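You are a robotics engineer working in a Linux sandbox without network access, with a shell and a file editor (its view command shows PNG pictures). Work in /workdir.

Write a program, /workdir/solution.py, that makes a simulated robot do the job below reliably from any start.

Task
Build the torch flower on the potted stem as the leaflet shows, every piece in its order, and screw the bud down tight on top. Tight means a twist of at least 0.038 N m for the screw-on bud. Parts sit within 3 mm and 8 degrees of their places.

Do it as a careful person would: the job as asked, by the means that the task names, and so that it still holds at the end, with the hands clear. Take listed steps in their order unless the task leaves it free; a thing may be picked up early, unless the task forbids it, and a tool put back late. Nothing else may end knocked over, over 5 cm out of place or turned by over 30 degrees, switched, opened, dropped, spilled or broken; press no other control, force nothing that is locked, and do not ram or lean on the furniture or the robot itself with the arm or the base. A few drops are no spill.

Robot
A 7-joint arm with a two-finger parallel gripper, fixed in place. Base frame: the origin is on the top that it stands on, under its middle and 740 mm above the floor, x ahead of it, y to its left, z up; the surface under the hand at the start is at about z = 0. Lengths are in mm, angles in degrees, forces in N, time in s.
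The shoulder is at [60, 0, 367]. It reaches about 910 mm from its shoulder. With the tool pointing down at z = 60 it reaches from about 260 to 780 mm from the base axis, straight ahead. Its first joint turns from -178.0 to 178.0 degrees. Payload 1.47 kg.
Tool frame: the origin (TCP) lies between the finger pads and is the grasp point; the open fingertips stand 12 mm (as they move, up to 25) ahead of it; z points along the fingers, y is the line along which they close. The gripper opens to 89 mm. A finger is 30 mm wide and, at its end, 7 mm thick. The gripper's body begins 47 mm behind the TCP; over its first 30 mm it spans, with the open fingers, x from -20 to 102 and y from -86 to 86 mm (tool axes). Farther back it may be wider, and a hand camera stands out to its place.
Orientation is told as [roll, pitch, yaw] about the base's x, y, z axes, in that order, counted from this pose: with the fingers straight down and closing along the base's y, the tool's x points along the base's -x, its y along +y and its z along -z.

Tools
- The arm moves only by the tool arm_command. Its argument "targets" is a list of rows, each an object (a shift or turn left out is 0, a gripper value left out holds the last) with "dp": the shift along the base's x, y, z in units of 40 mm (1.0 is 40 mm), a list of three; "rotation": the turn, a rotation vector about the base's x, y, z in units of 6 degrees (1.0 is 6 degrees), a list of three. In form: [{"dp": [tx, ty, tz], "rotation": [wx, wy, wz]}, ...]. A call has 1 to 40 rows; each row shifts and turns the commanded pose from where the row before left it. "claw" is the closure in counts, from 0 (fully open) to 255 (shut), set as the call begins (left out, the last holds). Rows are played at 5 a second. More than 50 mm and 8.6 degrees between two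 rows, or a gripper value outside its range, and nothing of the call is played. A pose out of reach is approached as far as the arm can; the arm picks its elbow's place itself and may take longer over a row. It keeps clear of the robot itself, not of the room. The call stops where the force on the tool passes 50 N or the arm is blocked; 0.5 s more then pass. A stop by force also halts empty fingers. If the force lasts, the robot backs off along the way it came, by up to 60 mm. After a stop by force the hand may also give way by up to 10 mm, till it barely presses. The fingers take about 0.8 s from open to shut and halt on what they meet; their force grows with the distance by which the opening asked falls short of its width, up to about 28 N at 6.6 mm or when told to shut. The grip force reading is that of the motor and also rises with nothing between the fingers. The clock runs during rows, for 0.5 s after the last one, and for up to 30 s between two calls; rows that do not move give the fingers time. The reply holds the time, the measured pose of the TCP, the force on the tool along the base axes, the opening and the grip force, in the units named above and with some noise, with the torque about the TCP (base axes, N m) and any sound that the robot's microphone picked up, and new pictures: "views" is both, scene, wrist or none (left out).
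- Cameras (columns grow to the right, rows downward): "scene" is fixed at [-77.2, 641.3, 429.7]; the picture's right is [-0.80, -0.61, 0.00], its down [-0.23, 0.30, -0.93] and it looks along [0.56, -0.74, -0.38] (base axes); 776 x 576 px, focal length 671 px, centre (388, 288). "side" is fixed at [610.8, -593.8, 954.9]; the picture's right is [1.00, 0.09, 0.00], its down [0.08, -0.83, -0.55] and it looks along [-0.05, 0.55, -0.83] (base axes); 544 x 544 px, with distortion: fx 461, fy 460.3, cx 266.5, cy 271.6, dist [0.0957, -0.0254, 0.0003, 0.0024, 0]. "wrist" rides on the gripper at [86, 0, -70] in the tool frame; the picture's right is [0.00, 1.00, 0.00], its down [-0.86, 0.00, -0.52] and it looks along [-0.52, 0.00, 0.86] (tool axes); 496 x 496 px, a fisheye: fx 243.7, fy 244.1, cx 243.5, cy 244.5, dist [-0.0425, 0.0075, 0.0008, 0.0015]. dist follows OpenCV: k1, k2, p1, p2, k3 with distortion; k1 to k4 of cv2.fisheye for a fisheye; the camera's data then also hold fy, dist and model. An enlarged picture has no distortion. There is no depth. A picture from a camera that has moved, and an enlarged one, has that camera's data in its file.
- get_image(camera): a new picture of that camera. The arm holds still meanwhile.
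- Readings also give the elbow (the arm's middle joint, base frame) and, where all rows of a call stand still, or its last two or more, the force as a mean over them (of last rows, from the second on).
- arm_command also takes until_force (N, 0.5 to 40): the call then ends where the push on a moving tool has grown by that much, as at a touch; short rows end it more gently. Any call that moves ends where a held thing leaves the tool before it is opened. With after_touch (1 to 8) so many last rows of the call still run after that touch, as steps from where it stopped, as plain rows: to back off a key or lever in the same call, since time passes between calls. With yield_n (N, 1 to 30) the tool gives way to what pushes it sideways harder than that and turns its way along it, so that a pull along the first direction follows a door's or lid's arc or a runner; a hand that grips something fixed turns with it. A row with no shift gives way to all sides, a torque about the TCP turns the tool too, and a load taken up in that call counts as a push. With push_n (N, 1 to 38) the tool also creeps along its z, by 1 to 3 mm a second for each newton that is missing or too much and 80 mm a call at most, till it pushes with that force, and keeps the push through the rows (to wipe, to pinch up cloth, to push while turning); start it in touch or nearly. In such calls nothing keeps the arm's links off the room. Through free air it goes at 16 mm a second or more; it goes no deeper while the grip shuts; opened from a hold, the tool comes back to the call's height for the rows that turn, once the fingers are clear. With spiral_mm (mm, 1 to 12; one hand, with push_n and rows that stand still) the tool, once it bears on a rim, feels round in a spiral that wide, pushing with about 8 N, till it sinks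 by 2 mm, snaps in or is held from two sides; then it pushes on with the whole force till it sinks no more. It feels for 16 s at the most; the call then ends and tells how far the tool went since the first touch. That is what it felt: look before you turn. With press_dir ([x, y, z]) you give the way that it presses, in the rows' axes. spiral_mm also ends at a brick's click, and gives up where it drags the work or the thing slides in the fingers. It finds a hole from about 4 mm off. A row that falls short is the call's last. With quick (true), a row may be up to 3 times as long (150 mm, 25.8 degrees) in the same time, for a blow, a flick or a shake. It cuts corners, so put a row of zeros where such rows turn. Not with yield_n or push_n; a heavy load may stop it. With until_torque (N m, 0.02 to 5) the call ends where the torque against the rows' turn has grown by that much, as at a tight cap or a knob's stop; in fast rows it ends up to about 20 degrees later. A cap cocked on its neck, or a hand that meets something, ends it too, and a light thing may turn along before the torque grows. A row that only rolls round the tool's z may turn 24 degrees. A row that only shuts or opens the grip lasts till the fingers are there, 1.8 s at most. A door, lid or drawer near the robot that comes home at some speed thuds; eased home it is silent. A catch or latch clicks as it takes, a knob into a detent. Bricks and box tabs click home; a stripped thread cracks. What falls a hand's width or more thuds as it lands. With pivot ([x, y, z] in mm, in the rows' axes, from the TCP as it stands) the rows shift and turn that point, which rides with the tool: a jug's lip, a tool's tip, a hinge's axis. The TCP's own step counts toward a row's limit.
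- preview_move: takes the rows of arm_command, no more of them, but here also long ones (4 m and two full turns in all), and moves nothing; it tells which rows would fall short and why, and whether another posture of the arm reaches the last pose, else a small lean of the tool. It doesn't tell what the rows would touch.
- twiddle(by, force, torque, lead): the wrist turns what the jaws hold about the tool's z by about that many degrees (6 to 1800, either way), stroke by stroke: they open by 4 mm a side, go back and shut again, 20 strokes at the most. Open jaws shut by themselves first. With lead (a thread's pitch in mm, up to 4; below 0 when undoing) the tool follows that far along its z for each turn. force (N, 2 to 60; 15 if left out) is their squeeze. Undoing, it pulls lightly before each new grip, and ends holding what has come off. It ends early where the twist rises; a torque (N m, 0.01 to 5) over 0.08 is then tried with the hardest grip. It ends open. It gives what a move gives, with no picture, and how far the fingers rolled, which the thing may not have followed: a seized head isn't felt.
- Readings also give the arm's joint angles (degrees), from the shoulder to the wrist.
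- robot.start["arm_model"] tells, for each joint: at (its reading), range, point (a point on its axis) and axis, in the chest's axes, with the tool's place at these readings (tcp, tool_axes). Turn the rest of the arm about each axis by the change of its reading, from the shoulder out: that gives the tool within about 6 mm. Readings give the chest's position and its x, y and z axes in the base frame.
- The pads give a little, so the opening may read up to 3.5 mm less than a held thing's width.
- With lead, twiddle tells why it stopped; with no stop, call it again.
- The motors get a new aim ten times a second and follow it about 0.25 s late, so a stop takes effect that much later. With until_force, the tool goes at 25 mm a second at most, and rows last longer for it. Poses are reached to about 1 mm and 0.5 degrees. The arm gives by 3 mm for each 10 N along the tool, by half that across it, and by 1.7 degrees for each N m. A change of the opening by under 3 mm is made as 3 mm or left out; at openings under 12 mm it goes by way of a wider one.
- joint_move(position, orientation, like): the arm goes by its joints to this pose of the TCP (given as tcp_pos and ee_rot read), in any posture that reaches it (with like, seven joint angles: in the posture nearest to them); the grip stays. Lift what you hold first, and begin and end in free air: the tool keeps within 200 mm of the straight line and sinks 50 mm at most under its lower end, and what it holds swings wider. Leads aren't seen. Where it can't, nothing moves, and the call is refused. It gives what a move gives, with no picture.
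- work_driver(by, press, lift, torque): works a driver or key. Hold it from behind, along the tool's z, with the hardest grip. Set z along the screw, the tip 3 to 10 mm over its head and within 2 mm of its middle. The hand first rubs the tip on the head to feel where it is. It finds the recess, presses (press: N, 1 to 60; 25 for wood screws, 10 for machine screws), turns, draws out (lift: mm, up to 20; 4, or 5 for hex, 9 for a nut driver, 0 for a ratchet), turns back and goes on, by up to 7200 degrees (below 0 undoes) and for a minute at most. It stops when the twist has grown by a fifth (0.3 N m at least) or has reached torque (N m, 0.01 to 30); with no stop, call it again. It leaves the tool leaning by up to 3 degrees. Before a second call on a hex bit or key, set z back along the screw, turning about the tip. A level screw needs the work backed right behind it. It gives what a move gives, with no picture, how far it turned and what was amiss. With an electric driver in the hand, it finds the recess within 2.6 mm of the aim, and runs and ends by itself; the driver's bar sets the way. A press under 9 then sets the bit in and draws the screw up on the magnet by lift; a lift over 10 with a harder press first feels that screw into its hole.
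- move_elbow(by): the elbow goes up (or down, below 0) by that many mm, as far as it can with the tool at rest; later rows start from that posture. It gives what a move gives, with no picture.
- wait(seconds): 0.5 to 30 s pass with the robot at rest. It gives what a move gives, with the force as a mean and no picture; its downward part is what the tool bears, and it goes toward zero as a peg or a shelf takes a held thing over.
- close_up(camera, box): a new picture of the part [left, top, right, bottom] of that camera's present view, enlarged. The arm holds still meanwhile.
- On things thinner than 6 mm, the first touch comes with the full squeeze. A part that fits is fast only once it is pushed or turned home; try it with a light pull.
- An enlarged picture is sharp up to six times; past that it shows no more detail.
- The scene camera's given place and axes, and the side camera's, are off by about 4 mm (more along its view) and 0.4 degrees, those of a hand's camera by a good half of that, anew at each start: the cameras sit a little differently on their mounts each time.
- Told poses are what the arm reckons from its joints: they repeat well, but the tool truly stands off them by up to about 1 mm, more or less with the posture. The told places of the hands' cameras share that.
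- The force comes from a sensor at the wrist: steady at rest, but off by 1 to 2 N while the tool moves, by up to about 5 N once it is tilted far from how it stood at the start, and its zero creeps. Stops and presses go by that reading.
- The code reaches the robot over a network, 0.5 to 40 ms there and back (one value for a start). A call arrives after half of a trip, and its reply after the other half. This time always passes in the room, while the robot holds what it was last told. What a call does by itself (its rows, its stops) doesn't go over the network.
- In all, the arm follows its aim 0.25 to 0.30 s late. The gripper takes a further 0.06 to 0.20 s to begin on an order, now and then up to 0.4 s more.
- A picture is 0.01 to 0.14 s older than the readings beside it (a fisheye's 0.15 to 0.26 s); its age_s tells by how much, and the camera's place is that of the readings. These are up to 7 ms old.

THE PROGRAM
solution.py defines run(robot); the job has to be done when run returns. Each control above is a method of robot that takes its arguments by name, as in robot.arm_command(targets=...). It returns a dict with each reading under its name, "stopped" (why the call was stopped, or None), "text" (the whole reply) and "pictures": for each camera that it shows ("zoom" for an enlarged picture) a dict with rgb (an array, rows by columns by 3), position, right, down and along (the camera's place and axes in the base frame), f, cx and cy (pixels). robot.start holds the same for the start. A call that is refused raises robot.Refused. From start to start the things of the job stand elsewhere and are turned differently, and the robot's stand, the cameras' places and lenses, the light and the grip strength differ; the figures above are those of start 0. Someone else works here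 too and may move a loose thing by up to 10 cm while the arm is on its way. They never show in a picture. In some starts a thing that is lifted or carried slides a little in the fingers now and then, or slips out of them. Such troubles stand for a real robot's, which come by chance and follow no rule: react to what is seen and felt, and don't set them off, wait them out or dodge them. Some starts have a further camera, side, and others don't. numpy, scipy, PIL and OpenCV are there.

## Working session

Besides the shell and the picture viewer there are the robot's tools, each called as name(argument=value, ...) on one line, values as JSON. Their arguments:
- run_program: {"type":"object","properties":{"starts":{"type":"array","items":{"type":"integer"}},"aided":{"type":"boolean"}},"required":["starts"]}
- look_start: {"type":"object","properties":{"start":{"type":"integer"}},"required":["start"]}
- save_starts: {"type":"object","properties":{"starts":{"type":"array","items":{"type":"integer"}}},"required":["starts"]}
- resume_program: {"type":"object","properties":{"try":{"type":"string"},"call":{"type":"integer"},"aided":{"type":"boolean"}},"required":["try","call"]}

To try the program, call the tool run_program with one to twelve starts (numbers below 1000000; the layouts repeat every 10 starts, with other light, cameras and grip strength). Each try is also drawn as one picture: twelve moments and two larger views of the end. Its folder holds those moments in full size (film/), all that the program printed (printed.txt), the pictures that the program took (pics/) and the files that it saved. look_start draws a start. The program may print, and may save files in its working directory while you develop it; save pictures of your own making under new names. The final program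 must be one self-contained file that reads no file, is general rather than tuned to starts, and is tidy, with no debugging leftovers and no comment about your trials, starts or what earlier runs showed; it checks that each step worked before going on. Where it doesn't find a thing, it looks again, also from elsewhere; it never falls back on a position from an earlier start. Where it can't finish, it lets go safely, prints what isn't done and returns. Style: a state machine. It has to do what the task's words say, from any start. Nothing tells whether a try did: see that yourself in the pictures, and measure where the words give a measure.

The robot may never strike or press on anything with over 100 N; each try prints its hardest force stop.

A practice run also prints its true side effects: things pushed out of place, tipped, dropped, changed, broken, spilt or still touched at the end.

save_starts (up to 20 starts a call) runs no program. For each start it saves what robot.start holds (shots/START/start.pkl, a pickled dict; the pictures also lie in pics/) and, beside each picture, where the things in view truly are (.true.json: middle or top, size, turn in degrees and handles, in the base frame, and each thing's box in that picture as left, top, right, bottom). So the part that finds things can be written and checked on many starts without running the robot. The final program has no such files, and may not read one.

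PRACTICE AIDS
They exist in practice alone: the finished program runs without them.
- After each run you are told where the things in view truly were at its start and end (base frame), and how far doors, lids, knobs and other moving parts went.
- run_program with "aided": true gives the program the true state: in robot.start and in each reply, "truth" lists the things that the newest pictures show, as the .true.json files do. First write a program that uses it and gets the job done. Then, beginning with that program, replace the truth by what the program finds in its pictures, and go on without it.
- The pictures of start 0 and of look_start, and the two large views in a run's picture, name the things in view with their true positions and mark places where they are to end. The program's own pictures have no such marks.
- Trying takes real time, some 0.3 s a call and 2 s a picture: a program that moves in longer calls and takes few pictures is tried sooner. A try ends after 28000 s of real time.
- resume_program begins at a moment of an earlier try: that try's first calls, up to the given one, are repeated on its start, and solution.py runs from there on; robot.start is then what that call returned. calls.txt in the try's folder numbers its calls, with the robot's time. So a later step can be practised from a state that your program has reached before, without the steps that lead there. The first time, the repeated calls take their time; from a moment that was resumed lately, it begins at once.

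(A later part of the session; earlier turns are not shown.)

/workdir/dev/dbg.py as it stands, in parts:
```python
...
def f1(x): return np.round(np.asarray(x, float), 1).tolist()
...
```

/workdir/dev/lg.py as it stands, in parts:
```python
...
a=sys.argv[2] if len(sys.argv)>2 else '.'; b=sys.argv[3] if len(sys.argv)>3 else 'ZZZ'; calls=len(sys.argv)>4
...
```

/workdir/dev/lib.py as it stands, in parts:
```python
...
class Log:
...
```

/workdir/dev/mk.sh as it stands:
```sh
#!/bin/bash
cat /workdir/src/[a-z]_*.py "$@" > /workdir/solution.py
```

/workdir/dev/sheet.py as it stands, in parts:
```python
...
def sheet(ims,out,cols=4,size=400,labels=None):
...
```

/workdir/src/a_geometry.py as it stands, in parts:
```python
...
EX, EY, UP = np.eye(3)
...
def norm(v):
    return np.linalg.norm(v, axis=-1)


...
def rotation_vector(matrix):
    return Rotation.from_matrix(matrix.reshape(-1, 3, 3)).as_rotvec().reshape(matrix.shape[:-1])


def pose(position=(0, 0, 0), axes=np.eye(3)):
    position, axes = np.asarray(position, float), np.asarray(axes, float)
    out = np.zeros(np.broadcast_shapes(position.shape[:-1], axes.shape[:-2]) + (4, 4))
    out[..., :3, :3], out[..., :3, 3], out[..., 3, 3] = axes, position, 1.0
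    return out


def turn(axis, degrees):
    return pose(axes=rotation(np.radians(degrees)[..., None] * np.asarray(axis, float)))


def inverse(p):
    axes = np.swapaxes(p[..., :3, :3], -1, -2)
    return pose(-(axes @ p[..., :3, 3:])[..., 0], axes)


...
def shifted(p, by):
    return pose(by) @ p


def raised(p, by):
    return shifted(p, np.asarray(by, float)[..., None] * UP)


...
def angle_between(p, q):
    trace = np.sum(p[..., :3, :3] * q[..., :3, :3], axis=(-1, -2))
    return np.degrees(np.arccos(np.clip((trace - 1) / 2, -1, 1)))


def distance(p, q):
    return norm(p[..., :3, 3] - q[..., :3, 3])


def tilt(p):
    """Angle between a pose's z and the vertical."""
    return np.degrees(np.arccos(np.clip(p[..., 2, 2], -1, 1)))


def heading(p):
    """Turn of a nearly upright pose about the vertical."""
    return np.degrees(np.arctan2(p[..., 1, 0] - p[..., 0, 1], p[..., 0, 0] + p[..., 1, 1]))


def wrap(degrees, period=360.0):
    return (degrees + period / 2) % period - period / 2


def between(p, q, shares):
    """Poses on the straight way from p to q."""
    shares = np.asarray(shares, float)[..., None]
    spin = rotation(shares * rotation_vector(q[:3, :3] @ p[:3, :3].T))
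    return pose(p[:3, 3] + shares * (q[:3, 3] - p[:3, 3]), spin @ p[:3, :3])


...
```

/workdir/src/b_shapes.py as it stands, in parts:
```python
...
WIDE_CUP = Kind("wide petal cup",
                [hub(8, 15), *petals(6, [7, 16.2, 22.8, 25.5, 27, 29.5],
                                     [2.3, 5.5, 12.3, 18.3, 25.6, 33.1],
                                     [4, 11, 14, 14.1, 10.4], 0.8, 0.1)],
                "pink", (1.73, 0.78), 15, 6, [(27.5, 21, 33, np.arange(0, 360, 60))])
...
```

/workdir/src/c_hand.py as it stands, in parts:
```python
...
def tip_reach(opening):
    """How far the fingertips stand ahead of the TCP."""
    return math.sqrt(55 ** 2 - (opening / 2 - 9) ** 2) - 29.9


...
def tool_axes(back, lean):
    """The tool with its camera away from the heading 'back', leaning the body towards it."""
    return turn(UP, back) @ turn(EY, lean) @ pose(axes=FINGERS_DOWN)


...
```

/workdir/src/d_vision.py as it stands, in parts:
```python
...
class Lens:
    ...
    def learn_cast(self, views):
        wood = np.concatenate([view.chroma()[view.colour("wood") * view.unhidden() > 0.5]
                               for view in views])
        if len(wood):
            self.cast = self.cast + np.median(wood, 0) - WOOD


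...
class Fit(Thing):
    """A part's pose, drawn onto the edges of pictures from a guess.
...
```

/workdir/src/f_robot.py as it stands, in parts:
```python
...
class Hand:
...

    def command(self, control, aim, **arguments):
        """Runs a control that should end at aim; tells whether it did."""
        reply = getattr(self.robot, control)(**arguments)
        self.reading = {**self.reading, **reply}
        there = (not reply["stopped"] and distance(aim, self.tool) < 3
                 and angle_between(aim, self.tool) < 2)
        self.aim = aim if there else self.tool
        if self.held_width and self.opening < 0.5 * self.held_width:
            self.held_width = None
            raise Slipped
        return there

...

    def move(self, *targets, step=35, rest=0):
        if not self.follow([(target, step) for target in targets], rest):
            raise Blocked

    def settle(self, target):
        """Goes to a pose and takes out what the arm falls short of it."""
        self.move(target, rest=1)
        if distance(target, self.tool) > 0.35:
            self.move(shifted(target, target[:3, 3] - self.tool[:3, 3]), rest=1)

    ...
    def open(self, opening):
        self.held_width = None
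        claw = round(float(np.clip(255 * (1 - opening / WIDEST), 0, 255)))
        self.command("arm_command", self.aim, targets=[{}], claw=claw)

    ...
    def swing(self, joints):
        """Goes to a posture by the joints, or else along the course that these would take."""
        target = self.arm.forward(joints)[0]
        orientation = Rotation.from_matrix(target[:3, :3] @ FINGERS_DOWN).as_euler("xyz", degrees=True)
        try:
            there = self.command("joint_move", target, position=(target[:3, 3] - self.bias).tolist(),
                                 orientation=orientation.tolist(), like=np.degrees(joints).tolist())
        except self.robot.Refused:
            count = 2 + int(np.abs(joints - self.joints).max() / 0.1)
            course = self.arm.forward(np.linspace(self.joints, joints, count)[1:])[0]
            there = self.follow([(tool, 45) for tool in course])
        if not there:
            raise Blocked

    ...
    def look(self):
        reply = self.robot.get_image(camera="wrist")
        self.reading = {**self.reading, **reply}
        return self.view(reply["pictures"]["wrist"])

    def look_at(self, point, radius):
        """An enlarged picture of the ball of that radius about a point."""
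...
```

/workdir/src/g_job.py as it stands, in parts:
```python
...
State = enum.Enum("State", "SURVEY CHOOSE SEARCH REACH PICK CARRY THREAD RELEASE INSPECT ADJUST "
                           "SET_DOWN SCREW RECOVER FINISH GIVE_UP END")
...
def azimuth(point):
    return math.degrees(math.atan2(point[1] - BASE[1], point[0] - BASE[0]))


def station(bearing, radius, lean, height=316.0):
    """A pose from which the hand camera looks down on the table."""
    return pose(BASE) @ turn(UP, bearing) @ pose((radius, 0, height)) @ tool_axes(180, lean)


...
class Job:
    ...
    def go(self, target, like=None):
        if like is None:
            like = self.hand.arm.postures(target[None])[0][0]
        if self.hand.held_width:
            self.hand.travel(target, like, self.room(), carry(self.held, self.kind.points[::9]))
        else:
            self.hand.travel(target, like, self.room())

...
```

View /workdir/v/a.png

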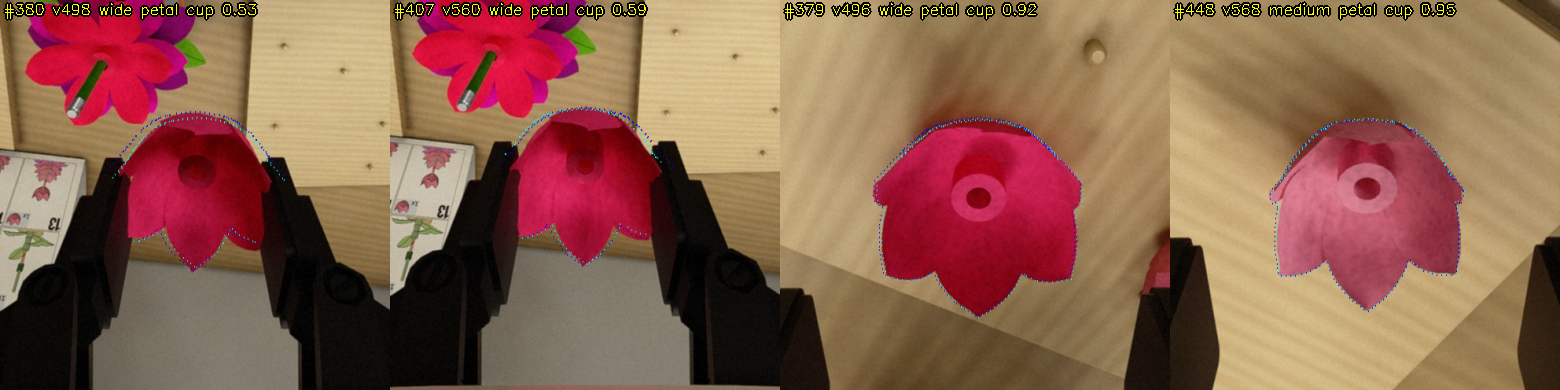

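```bash
cd /workdir && cat > dev/x1.py <<'EOF'
def prepare(job):
    h = job.hand; T = {}
    def goto(t): job.go(t)
    def see(): T.update({t['name']: t for t in h.look().truth})
    for b in (-40, -70): goto(station(b, 450, 25)); see()
    def probe(tool, opening):
        h.settle(tool); f0 = h.reading['force'][2]; h.open(0); h.command('arm_command', h.aim, targets=[{}, {}]); r = h.opening, h.reading['force'][2] - f0; h.open(opening); return f'{r[0]:.1f}({r[1]:+.0f})'
    for name, yaws, w in (('wide petal cup', (0, 30), 54), ('medium petal cup', (0, 30), 46), ('narrow petal cup', (0, 9), 38)):
        for y in yaws:
            for _ in range(2):
                t = T[name]; c = np.array(t['centre']); base = c[2] - 17; period = 36 if 'narrow' in name else 60
                back = azimuth(c) + 180 + wrap(t['yaw'] + 90 + y - azimuth(c) - 180, period)
                h.open(72); goto(pose((*c[:2], 110)) @ tool_axes(back, 0)); see()
            at = lambda k: pose((*c[:2], base + k + tip_reach(w))) @ tool_axes(back, 0)
            print(name, y, [f'{k}:' + probe(at(k), 72) for k in (31, 26, 21, 16, 11, 5)])
            out = []
            for ask in np.arange(w + 7, w - 15, -3.3):
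                h.open(ask); h.command('arm_command', h.aim, targets=[{}, {}]); out.append(f"{ask:.0f}>{h.opening:.1f}/{h.reading['grasp_force']:.0f}N")
                v = h.look_at(c, 45)
            print('   ', out)
            h.open(72); h.move(raised(h.aim, 70)); see(); print('   ', t['centre'], t['yaw'], T[name]['centre'], T[name]['yaw'])
    p = T['weighted stem pot']; c = np.array(p['centre']); h.open(30); goto(pose((*c[:2], 300)) @ tool_axes(azimuth(c) + 180, 0))
    print('stem', [f'{k}:' + probe(pose((c[0] - 1, c[1], k + tip_reach(5))) @ tool_axes(azimuth(c) + 180, 0), 20) for k in (235, 233, 230, 227, 224, 220, 215)])
    h.move(raised(h.aim, 50))
    return State.END
EOF
bash dev/mk.sh dev/dbg.py dev/x1.py
```

```text
(no output)
```

run_program(starts=[23], aided=true)

```text
start 23: the program ran to its end; ended at 100 s after 90 calls; force stops 0; side effects: torch whorl is still touched; picture: runs/013_start23/film.png
truly, at the start (base frame, mm): weighted stem pot middle [276.0, -383.0, 118.0], turned -162.0 degrees; moss disc middle [226.0, -90.0, 23.0], turned -78.0 degrees; ribbon bow middle [259.0, -240.0, 24.0], turned 154.0 degrees; leaf pair middle [452.0, 20.0, 25.0], turned 51.0 degrees; stem sleeve middle [484.0, -233.0, 8.0], turned 33.0 degrees; leaf pair middle [414.0, -122.0, 26.0], turned 50.0 degrees; stem sleeve middle [347.0, -248.0, 26.0], turned 31.0 degrees; calyx middle [311.0, -157.0, 24.0], turned -78.0 degrees; large whorl middle [418.0, -726.0, 26.0], turned -90.0 degrees; medium whorl middle [423.0, -585.0, 26.0], turned -90.0 degrees; small whorl middle [263.0, -758.0, 29.0], turned -81.0 degrees; wide petal cup middle [320.0, -576.0, 35.0], turned 56.0 degrees; medium petal cup middle [241.0, -582.0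, 35.0], turned -87.0 degrees; narrow petal cup middle [129.0, -694.0, 17.0], turned -135.0 degrees; screw-on bud middle [309.0, 23.0, 12.0], turned 123.0 degrees; greenery board middle [336.0, -129.0, 13.0], turned -78.0 degrees
truly, at the end (base frame, mm): weighted stem pot middle [276.0, -383.0, 118.0], turned -162.0 degrees; moss disc middle [226.0, -90.0, 23.0], turned -78.0 degrees; ribbon bow middle [259.0, -240.0, 24.0], turned 154.0 degrees; leaf pair middle [452.0, 20.0, 25.0], turned 51.0 degrees; stem sleeve middle [484.0, -233.0, 8.0], turned 33.0 degrees; leaf pair middle [414.0, -122.0, 26.0], turned 50.0 degrees; stem sleeve middle [347.0, -248.0, 26.0], turned 31.0 degrees; calyx middle [311.0, -157.0, 24.0], turned -78.0 degrees; large whorl middle [418.0, -726.0, 26.0], turned -90.0 degrees; medium whorl middle [423.0, -585.0, 26.0], turned -90.0 degrees; small whorl middle [263.0, -758.0, 29.0], turned -81.0 degrees; wide petal cup middle [335.0, -558.0, 36.0], turned 92.0 degrees; medium petal cup middle [241.0, -582.0, 35.0], turned -87.0 degrees; narrow petal cup middle [129.0, -694.0, 17.0], turned -135.0 degrees; screw-on bud middle [309.0, 23.0, 12.0], turned 123.0 degrees; whorl board middle [335.0, -655.0, 13.0], turned -90.0 degrees
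wide petal cup 0 ['31:7.7(-0)', '26:48.3(+3)', '21:48.0(+3)', '16:44.8(+3)', '11:44.8(+1)', '5:44.5(+3)']
    ['61>61.1/0N', '58>57.9/0N', '54>54.1/0N', '51>51.8/2N', '48>49.6/6N', '45>47.7/11N', '41>45.4/17N']
    [320.0, -576.0, 35.0] 56.0 [320.0, -574.0, 35.0] 81.0
Traceback (most recent call last):
  File "solution.py", line 1877, in run
    first = globals().get('prepare', lambda job: None)(job) or first
            ~~~~~~~~~~~~~~~~~~~~~~~~~~~~~~~~~~~~~~~~~~^^^^^
  File "solution.py", line 1901, in prepare
    print(name, y, [f'{k}:' + probe(at(k), 72) for k in (31, 26, 21, 16, 11, 5)])
                              ~~~~~^^^^^^^^^^^
  File "solution.py", line 1893, in probe
    h.settle(tool); f0 = h.reading['force'][2]; h.open(0); h.command('arm_command', h.aim, targets=[{}, {}]); r = h.opening, h.reading['force'][2] - f0; h.open(opening); return f'{r[0]:.1f}({r[1]:+.0f})'
    ~~~~~~~~^^^^^^
  File "solution.py", line 1270, in settle
    self.move(shifted(target, target[:3, 3] - self.tool[:3, 3]), rest=1)
    ~~~~~~~~~^^^^^^^^^^^^^^^^^^^^^^^^^^^^^^^^^^^^^^^^^^^^^^^^^^^^^^^^^^^
  File "solution.py", line 1264, in move
    raise Blocked
<run_path>.Blocked
```

```bash
cd /workdir && python dev/lg.py 013 . ZZZ c | tail -22 | cut -c1-140; python - <<'EOF'
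exec(open('/workdir/dev/lib.py').read())
L=Log('013'); print(L.n)
sheet([L[i].rgb for i in range(L.n-10,L.n-2)],'/workdir/v/a.png',4,330,[f'{i} {L[i].opening}' for i in range(L.n-10,L.n-2)])
EOF
```

```text
   c87 96s arm_c {2} [319.0,-574.7,68.5] F [-0.8,0.4,4.2] T 0.03 w 7.7
   c88 98s arm_c {1,claw: 48} [318.9,-575.1,68.7] F [0.0,0.1,0.1] T 0.0 w 71.7
   c89 99s arm_c {2} [319.2,-572.5,58.3] F [0.3,0.2,0.1] T -0.02 w 71.7
   c90 100s arm_c {2} [319.7,-573.6,60.3] F [0.1,0.2,-0.1] T 0.0 w 71.7
Traceback (most recent call last):
  File "solution.py",line 1877,in run
    first = globals().get(prepare,lambda job: None)(job) or first
            ~~~~~~~~~~~~~~~~~~~~~~~~~~~~~~~~~~~~~~~~~~^^^^^
  File "solution.py",line 1901,in prepare
    print(name,y,[f{k}: + probe(at(k),72) for k in (31,26,21,16,11,5)])
                              ~~~~~^^^^^^^^^^^
  File "solution.py",line 1893,in probe
    h.settle(tool); f0 = h.reading[force][2]; h.open(0); h.command(arm_command,h.aim,targets=[{},{}]); r = h.opening,h.reading[force][2] - f
    ~~~~~~~~^^^^^^
  File "solution.py",line 1270,in settle
    self.move(shifted(target,target[:3,3] - self.tool[:3,3]),rest=1)
    ~~~~~~~~~^^^^^^^^^^^^^^^^^^^^^^^^^^^^^^^^^^^^^^^^^^^^^^^^^^^^^^^^^^^
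  File "solution.py",line 1264,in move
    raise Blocked
<run_path>.Blocked

STACK []
15
```

View /workdir/v/a.png

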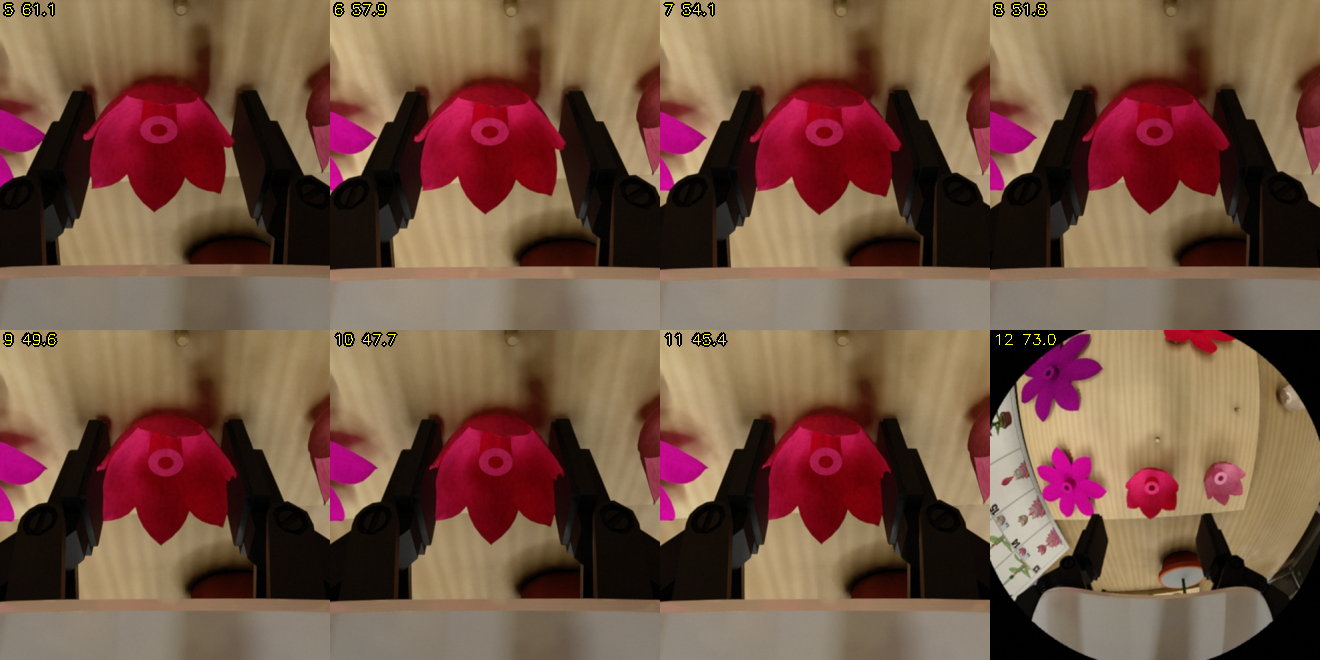

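```bash
cd /workdir && cat runs/01[0-3]*/log.txt | grep -o " ! .*" | sed -E 's/row [0-9]+/row N/; s/ joints allow.*//; s/mean force.*//' | sort | uniq -c | cut -c1-330; cat runs/01[0-3]*/log.txt | grep "^   c" | grep -v " ! " | sed -E 's/.*\[-?[0-9]+(, -?[0-9]+){6}\]//; s/ joints allow.*//; s/ mean force: \[[^]]*\]//' | sort | uniq -c | cut -c1-300
```

```text
     30  ! stopped in row N: the force on the tool changed by as much as was asked; the commanded pose now lies on the row's line, as far along as the tool got
      1  ! stopped in row N: the held thing left the tool; the commanded pose is now the measured one
      1  ! stopped in row N: the held thing left the tool; the commanded pose is now the measured one stopped in row 2: the held thing left the tool; the commanded pose is now the measured one
      1  ! the held thing left the tool; the commanded pose is now the measured one heard: thud stopped: the held thing left the tool; the commanded pose is now the measured one
   1221 
```

```bash
cd /workdir && python - <<'EOF'
p='src/f_robot.py'; s=open(p).read()
old=s[s.index("    def command(self"):s.index("    def move(self")]
new='''    def command(self, control, course, **arguments):
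        """Runs a control that should lead along a course of poses; tells whether it did."""
        reply = getattr(self.robot, control)(**arguments)
        self.reading = {**self.reading, **reply}
        tool = self.tool
        if reply["stopped"]:
            course = np.concatenate([between(p, q, np.linspace(0, 1, 30))
                                     for p, q in zip([self.aim, *course], course)])
            course = [course[(distance(course, tool) + angle_between(course, tool)).argmin()]]
        near = distance(course[-1], tool) < 6 and angle_between(course[-1], tool) < 3
        self.aim = course[-1] if near else tool
        if self.held_width and (self.opening < 0.5 * self.held_width or "left" in str(reply["stopped"])):
            self.held_width, self.aim = None, tool
            raise Slipped
        return near and not reply["stopped"]

    def follow(self, legs, rest=0, **arguments):
        """Goes straight through legs of (pose, mm per row); tells whether it got to the end."""
        rows, aims = [], [self.aim]
        for target, step in legs:
            shift = target[:3, 3] - aims[-1][:3, 3]
            spin = np.degrees(rotation_vector(target[:3, :3] @ aims[-1][:3, :3].T))
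            count = max(1, math.ceil(max(norm(shift) / step, norm(spin) / 7)))
            rows += [{"dp": (shift / count / 40).tolist(), "rotation": (spin / count / 6).tolist()}] * count
            aims += list(between(aims[-1], target, np.arange(1, count + 1) / count))
        rows, aims = rows + [{}] * rest, aims[1:] + aims[-1:] * rest
        return all(self.command("arm_command", aims[i:i + 40], targets=rows[i:i + 40], **arguments)
                   for i in range(0, len(rows), 40))

'''
s=s.replace(old,new)
s=s.replace('self.command("arm_command", self.aim, targets=[{}], claw=claw)','self.command("arm_command", [self.aim], targets=[{}], claw=claw)')
s=s.replace('self.command("joint_move", target, position','self.command("joint_move", [target], position')
open(p,'w').write(s)
EOF
cat > dev/x1.py <<'EOF'
def prepare(job):
    h = job.hand; T = {}
    def goto(t): job.go(t)
    def see(): T.update({t['name']: t for t in h.look().truth})
    rest = lambda: h.command('arm_command', [h.aim], targets=[{}, {}])
    e = lambda t: f1((h.tool - t)[:3, 3])
    for b in (-40, -70): goto(station(b, 450, 25)); see()
    for back, lean in ((120, 0), (200, 58), (60, -30)):
        top = pose((400, -300, 300)) @ tool_axes(back, lean)
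        for gain in (0, 0.6):
            goto(shifted(top, (30, 30, 40))); h.move(raised(top, 20)); off = np.zeros(3); out = []
            for dz in (10, 5, 2, -2, -6, -10, -14, -50, -90, -130, -135):
                t = raised(top, dz); h.follow([(shifted(t, off), 5 if dz < -20 else 1.5)], until_force=5); out.append(e(t)); off -= gain * (h.tool - t)[:3, 3]
            print(back, lean, gain, ' '.join(f'{a[0]},{a[1]},{a[2]}' for a in out), f1(off))
    def probe(tool, opening):
        h.move(tool); f0 = h.reading['force'][2]; h.open(0); r = h.opening; h.open(opening); return f'{r:.1f}'
    p = T['weighted stem pot']; c = np.array(p['centre']); h.open(30); goto(pose((*c[:2], 300)) @ tool_axes(azimuth(c) + 180, 0))
    print('stem', [f'{k}:' + probe(pose((c[0] - 1, c[1], k + tip_reach(5))) @ tool_axes(azimuth(c) + 180, 0), 20) for k in (235, 233, 230, 227, 224, 220, 215)])
    h.move(raised(h.aim, 50))
    for name, w in (('wide petal cup', 53), ('medium petal cup', 46), ('narrow petal cup', 38)):
        for k in (14, 22):
            for _ in range(2):
                t = T[name]; c = np.array(t['centre']); base = c[2] - 17; period = 36 if 'narrow' in name else 60
                back = azimuth(c) + 180 + wrap(t['yaw'] + (18 if 'narrow' in name else 0) - azimuth(c) - 180, period)
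                h.open(72); goto(pose((*c[:2], 110)) @ tool_axes(back, 0)); see()
            h.move(pose((*c[:2], base + k + tip_reach(w))) @ tool_axes(back, 0))
            out = []
            for ask in np.arange(w + 7, w - 15, -3.3):
                h.open(ask); rest(); out.append(f"{ask:.0f}>{h.opening:.1f}/{h.reading['grasp_force']:.0f}")
            h.open(72); h.move(raised(h.aim, 70)); see(); print(name, k, *out, t['centre'], t['yaw'], T[name]['centre'], T[name]['yaw'])
    return State.END
EOF
bash dev/mk.sh dev/dbg.py dev/x1.py
```

```text
(no output)
```

run_program(starts=[23], aided=true)

```text
start 23: the program ran to its end; ended at 355 s after 288 calls; force stops 0; side effects: none; picture: runs/014_start23/film.png
truly, at the start (base frame, mm): weighted stem pot middle [276.0, -383.0, 118.0], turned -162.0 degrees; moss disc middle [226.0, -90.0, 23.0], turned -78.0 degrees; ribbon bow middle [259.0, -240.0, 24.0], turned 154.0 degrees; leaf pair middle [452.0, 20.0, 25.0], turned 51.0 degrees; stem sleeve middle [484.0, -233.0, 8.0], turned 33.0 degrees; leaf pair middle [414.0, -122.0, 26.0], turned 50.0 degrees; stem sleeve middle [347.0, -248.0, 26.0], turned 31.0 degrees; calyx middle [311.0, -157.0, 24.0], turned -78.0 degrees; large whorl middle [418.0, -726.0, 26.0], turned -90.0 degrees; medium whorl middle [423.0, -585.0, 26.0], turned -90.0 degrees; small whorl middle [263.0, -758.0, 29.0], turned -81.0 degrees; wide petal cup middle [320.0, -576.0, 35.0], turned 56.0 degrees; medium petal cup middle [241.0, -582.0, 35.0], turned -87.0 degrees; narrow petal cup middle [129.0, -694.0, 17.0], turned -135.0 degrees; screw-on bud middle [309.0, 23.0, 12.0], turned 123.0 degrees; greenery board middle [336.0, -129.0, 13.0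], turned -78.0 degrees
truly, at the end (base frame, mm): weighted stem pot middle [276.0, -383.0, 118.0], turned -162.0 degrees; moss disc middle [226.0, -90.0, 23.0], turned -78.0 degrees; ribbon bow middle [259.0, -240.0, 24.0], turned 154.0 degrees; leaf pair middle [452.0, 20.0, 25.0], turned 51.0 degrees; stem sleeve middle [484.0, -233.0, 8.0], turned 33.0 degrees; leaf pair middle [414.0, -122.0, 26.0], turned 50.0 degrees; stem sleeve middle [347.0, -248.0, 26.0], turned 31.0 degrees; calyx middle [311.0, -157.0, 24.0], turned -78.0 degrees; large whorl middle [418.0, -726.0, 26.0], turned -90.0 degrees; medium whorl middle [423.0, -585.0, 26.0], turned -90.0 degrees; small whorl middle [263.0, -758.0, 29.0], turned -81.0 degrees; wide petal cup middle [335.0, -578.0, 35.0], turned 36.0 degrees; medium petal cup middle [241.0, -582.0, 35.0], turned -88.0 degrees; narrow petal cup middle [126.0, -695.0, 17.0], turned -136.0 degrees; screw-on bud middle [309.0, 23.0, 12.0], turned 123.0 degrees; whorl board middle [335.0, -655.0, 13.0], turned -90.0 degrees
120 0 0 -0.1,-0.0,0.1 0.2,0.2,0.6 0.4,-0.1,0.5 0.1,0.2,0.7 0.1,0.2,0.3 0.2,0.2,0.9 0.2,0.2,0.4 0.0,-0.0,0.3 0.0,0.1,1.2 0.0,-0.3,1.2 0.0,0.6,0.9 [0.0, 0.0, 0.0]
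120 0 0.6 -0.2,-0.0,0.3 0.2,0.6,0.1 0.0,-0.2,-0.4 0.2,-0.5,0.8 -0.1,-0.1,0.2 -0.3,-0.1,-0.2 0.0,-0.0,-0.5 0.2,-0.1,-0.0 0.2,-0.0,-0.1 0.2,-0.1,-0.1 0.1,-0.4,-0.6 [-0.5, 0.6, 0.6]
200 58 0 0.3,0.1,0.6 0.4,0.3,-0.0 0.3,-0.0,0.2 0.1,0.3,0.3 -0.4,0.1,0.6 -0.2,0.3,0.9 -0.1,-0.0,0.6 -0.1,-0.4,0.6 -0.1,-0.6,0.6 -0.6,-0.0,0.8 -0.3,-0.3,0.9 [0.0, 0.0, 0.0]
200 58 0.6 -0.5,-0.2,0.5 0.2,0.2,-0.1 0.1,0.1,0.4 0.1,-0.2,-0.0 0.3,-0.1,-0.7 0.2,-0.1,-0.1 0.2,-0.3,0.4 -0.1,-0.5,0.3 0.1,-0.2,-0.3 0.2,-0.1,-0.2 0.1,-0.3,0.3 [-0.7, 1.0, -0.0]
60 -30 0 -0.3,-0.2,-0.1 -0.1,-0.4,0.3 -0.2,-0.0,-0.3 -0.1,-0.3,0.3 -0.2,-0.2,1.0 -0.1,-0.4,0.5 0.1,-0.3,1.0 -0.1,0.3,0.4 -0.1,-0.0,0.9 0.1,0.4,0.7 0.0,-0.1,1.2 [0.0, 0.0, 0.0]
60 -30 0.6 -0.2,-0.1,0.3 -0.3,-0.2,0.1 0.6,-0.3,-0.3 -0.4,-0.2,-0.1 0.8,0.1,-0.1 -0.3,-0.0,0.6 0.0,0.8,-0.1 0.1,-0.3,0.2 -0.2,-0.6,-0.8 0.3,-0.7,0.1 -0.6,0.3,0.6 [-0.1, 0.7, -0.0]
stem ['235:0.0', '233:5.8', '230:5.8', '227:5.8', '224:5.8', '220:6.1', '215:6.1']
wide petal cup 14 60>59.5/0 57>57.0/0 53>54.4/0 50>53.1/2 47>49.3/8 44>47.7/12 40>46.1/19 [320.0, -576.0, 35.0] 56.0 [321.0, -576.0, 35.0] 56.0
wide petal cup 22 60>59.5/0 57>57.0/0 53>53.8/1 50>51.5/5 47>49.3/10 44>47.7/14 40>46.4/19 [321.0, -576.0, 35.0] 56.0 [321.0, -576.0, 35.0] 55.0
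medium petal cup 14 53>53.1/0 50>49.3/0 46>46.7/0 43>45.4/0 40>42.9/8 37>41.3/14 33>39.7/22 [241.0, -582.0, 35.0] -87.0 [241.0, -582.0, 35.0] -88.0
medium petal cup 22 53>53.1/0 50>49.9/0 46>46.4/0 43>44.8/2 40>42.9/9 37>41.3/17 33>40.0/24 [241.0, -582.0, 35.0] -88.0 [241.0, -582.0, 35.0] -88.0
narrow petal cup 14 45>44.5/0 42>41.6/0 38>39.0/4 35>38.1/10 32>36.8/16 29>35.5/24 25>35.5/24 [129.0, -694.0, 17.0] -135.0 [127.0, -694.0, 17.0] -135.0
narrow petal cup 22 45>45.1/0 42>41.9/0 38>40.0/3 35>38.4/11 32>36.8/17 29>35.5/25 25>35.5/25 [127.0, -694.0, 17.0] -135.0 [126.0, -695.0, 17.0] -136.0
```

```bash
cd /workdir && for n in 1 4 6 8 7 9; do python dev/lg.py 011 "THREAD $n " "RELEASE" c | cut -c1-130 | tail -3; done; python - <<'EOF'
exec(open('/workdir/dev/lib.py').read())
L=Log('011')
for i in [112,315,335,364,344,376]:
    f=L.fits[i]; v=L[f['views'][0]]; print(f['kind'], 'tcp above base', (v.tool[2,3]-f['pose'][2,3]).round(1))
EOF
```

```text
   c318 317s arm_c {2} [268.3,-382.9,268.5] F [0.4,0.4,0.2] T 0.0 w 17.6
   c319 319s arm_c {10,uf4.0} [268.5,-383.0,256.3] F [0.0,0.7,-0.3] T 0.0 w 17.6
   c320 320s arm_c {17,uf5} [268.2,-382.7,251.5] F [-0.5,0.6,-0.2] T -0.01 w 17.6 ! row 3: force
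   c697 764s arm_c {2} [276.4,-387.3,267.2] F [0.2,1.7,-0.1] T 0.02 w 15.7
   c698 767s arm_c {10,uf4.0} [276.2,-386.8,255.3] F [0.2,1.7,0.0] T 0.01 w 15.7
   c699 768s arm_c {31,uf5} [276.2,-387.1,252.1] F [-0.1,2.0,1.0] T 0.0 w 15.7 ! row 3: force
   c772 862s arm_c {2} [275.5,-385.4,276.0] F [0.3,1.1,-0.2] T 0.07 w 15.7
   c773 864s arm_c {10,uf4.0} [276.1,-385.5,264.6] F [0.3,1.3,-0.4] T 0.05 w 15.1
   c774 865s arm_c {20,uf5} [276.1,-385.5,260.9] F [0.3,1.4,0.4] T 0.06 w 15.1 ! row 3: force
   c1087 1201s arm_c {2} [277.5,-384.9,274.9] F [-0.3,1.8,0.1] T 0.04 w 15.9
   c1088 1203s arm_c {10,uf4.0} [278.1,-385.4,263.5] F [-0.1,1.7,0.3] T 0.05 w 15.9
   c1089 1204s arm_c {20,uf5} [277.9,-385.4,259.5] F [-0.1,1.9,0.0] T 0.06 w 15.9 ! row 3: force
   c846 963s arm_c {2} [271.8,-389.9,277.8] F [0.0,1.2,-0.4] T -0.06 w 15.9
   c847 966s arm_c {10,uf4.0} [271.6,-390.1,265.7] F [0.0,1.2,-0.5] T -0.07 w 15.9
   c848 971s arm_c {23,uf5} [272.1,-389.7,172.5] F [0.3,1.7,-0.3] T -0.07 w 15.9
   c1227 1342s arm_c {2} [278.7,-391.1,277.7] F [0.0,2.2,0.0] T 0.04 w 14.9
   c1228 1345s arm_c {10,uf4.0} [278.5,-391.2,265.6] F [-0.1,2.3,0.0] T 0.05 w 14.9
   c1229 1349s arm_c {17,uf5} [278.6,-391.3,201.7] F [-0.2,2.0,0.0] T 0.06 w 14.9
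ribbon bow tcp above base 27.3
leaf pair tcp above base 25.8
calyx tcp above base 34.7
medium whorl tcp above base 33.7
large whorl tcp above base 36.4
small whorl tcp above base 36.5
```

```bash
cd /workdir && cat > dev/t21.py <<'EOF'
exec(open('/workdir/dev/lib.py').read())
import copy
L=Log('013'); L.lens.learn_cast([L[1],L[2]])
f=Fit(WIDE_CUP,pose((320,-575,18))@turn(UP,81),[L[5]],4,(2,2,8,2,2,.5)); print(f.match,f.pose[:3,3],heading(f.pose))
for i in (7,9,10,11):
    v=L[i]; R=(inverse(f.pose)@v.tool)[:3,:3]; out=[]
    for sx in (1,1.02,1.04,1.07):
        for sy in (1,.95,.9,.85,.8):
            k=copy.copy(WIDE_CUP); k.mesh=copy.copy(k.mesh); k.mesh.vertices=k.mesh.vertices@R@np.diag([sx,sy,1])@R.T
            g=Fit(k,f.pose,[v],3,(2,2,4,1,1,.5)); out.append((round(g.match,2),sx,sy,(g.middle-f.middle).round(1).tolist(),round(tilt(g.pose),1)))
    print(i,v.opening,round(v.opening/53.5,2),out[0],sorted(out)[-3:])
EOF
python dev/t21.py | sed 's/np.float64//g'
```

```text
0.8956043956043956 [ 322.76 -575.34   17.02] 82.56882964045285
7 54.1 1.01 ((0.96), 1, 1, [-2.3, 0.7, -0.2], (1.4)) [((0.9), 1.04, 1, [-2.4, 0.9, -0.1], (3.6)), ((0.96), 1, 1, [-2.3, 0.7, -0.2], (1.4)), ((0.96), 1.02, 1, [-2.3, 0.8, -0.2], (2.4))]
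9 49.6 0.93 ((0.6), 1, 1, [-1.6, 0.8, -0.1], (2.0)) [((0.93), 1.07, 0.95, [-2.4, 1.5, -0.4], (5.1)), ((0.94), 1.02, 0.95, [-2.3, 1.2, -0.5], (2.5)), ((0.96), 1.04, 0.95, [-2.3, 1.3, -0.5], (3.6))]
10 47.7 0.89 ((0.56), 1, 1, [-0.6, 0.3, -0.1], (1.8)) [((0.92), 1.04, 0.9, [-2.6, 1.1, -0.3], (3.5)), ((0.94), 1, 0.9, [-2.5, 0.8, -0.2], (1.4)), ((0.95), 1.02, 0.9, [-2.6, 0.9, -0.3], (2.4))]
11 45.4 0.85 ((0.51), 1, 1, [-0.5, 0.1, -0.1], (2.5)) [((0.88), 1.04, 0.85, [-2.6, 0.6, 0.0], (3.6)), ((0.91), 1.02, 0.85, [-2.6, 0.5, -0.0], (2.5)), ((0.94), 1, 0.85, [-2.6, 0.3, -0.0], (1.3))]
```

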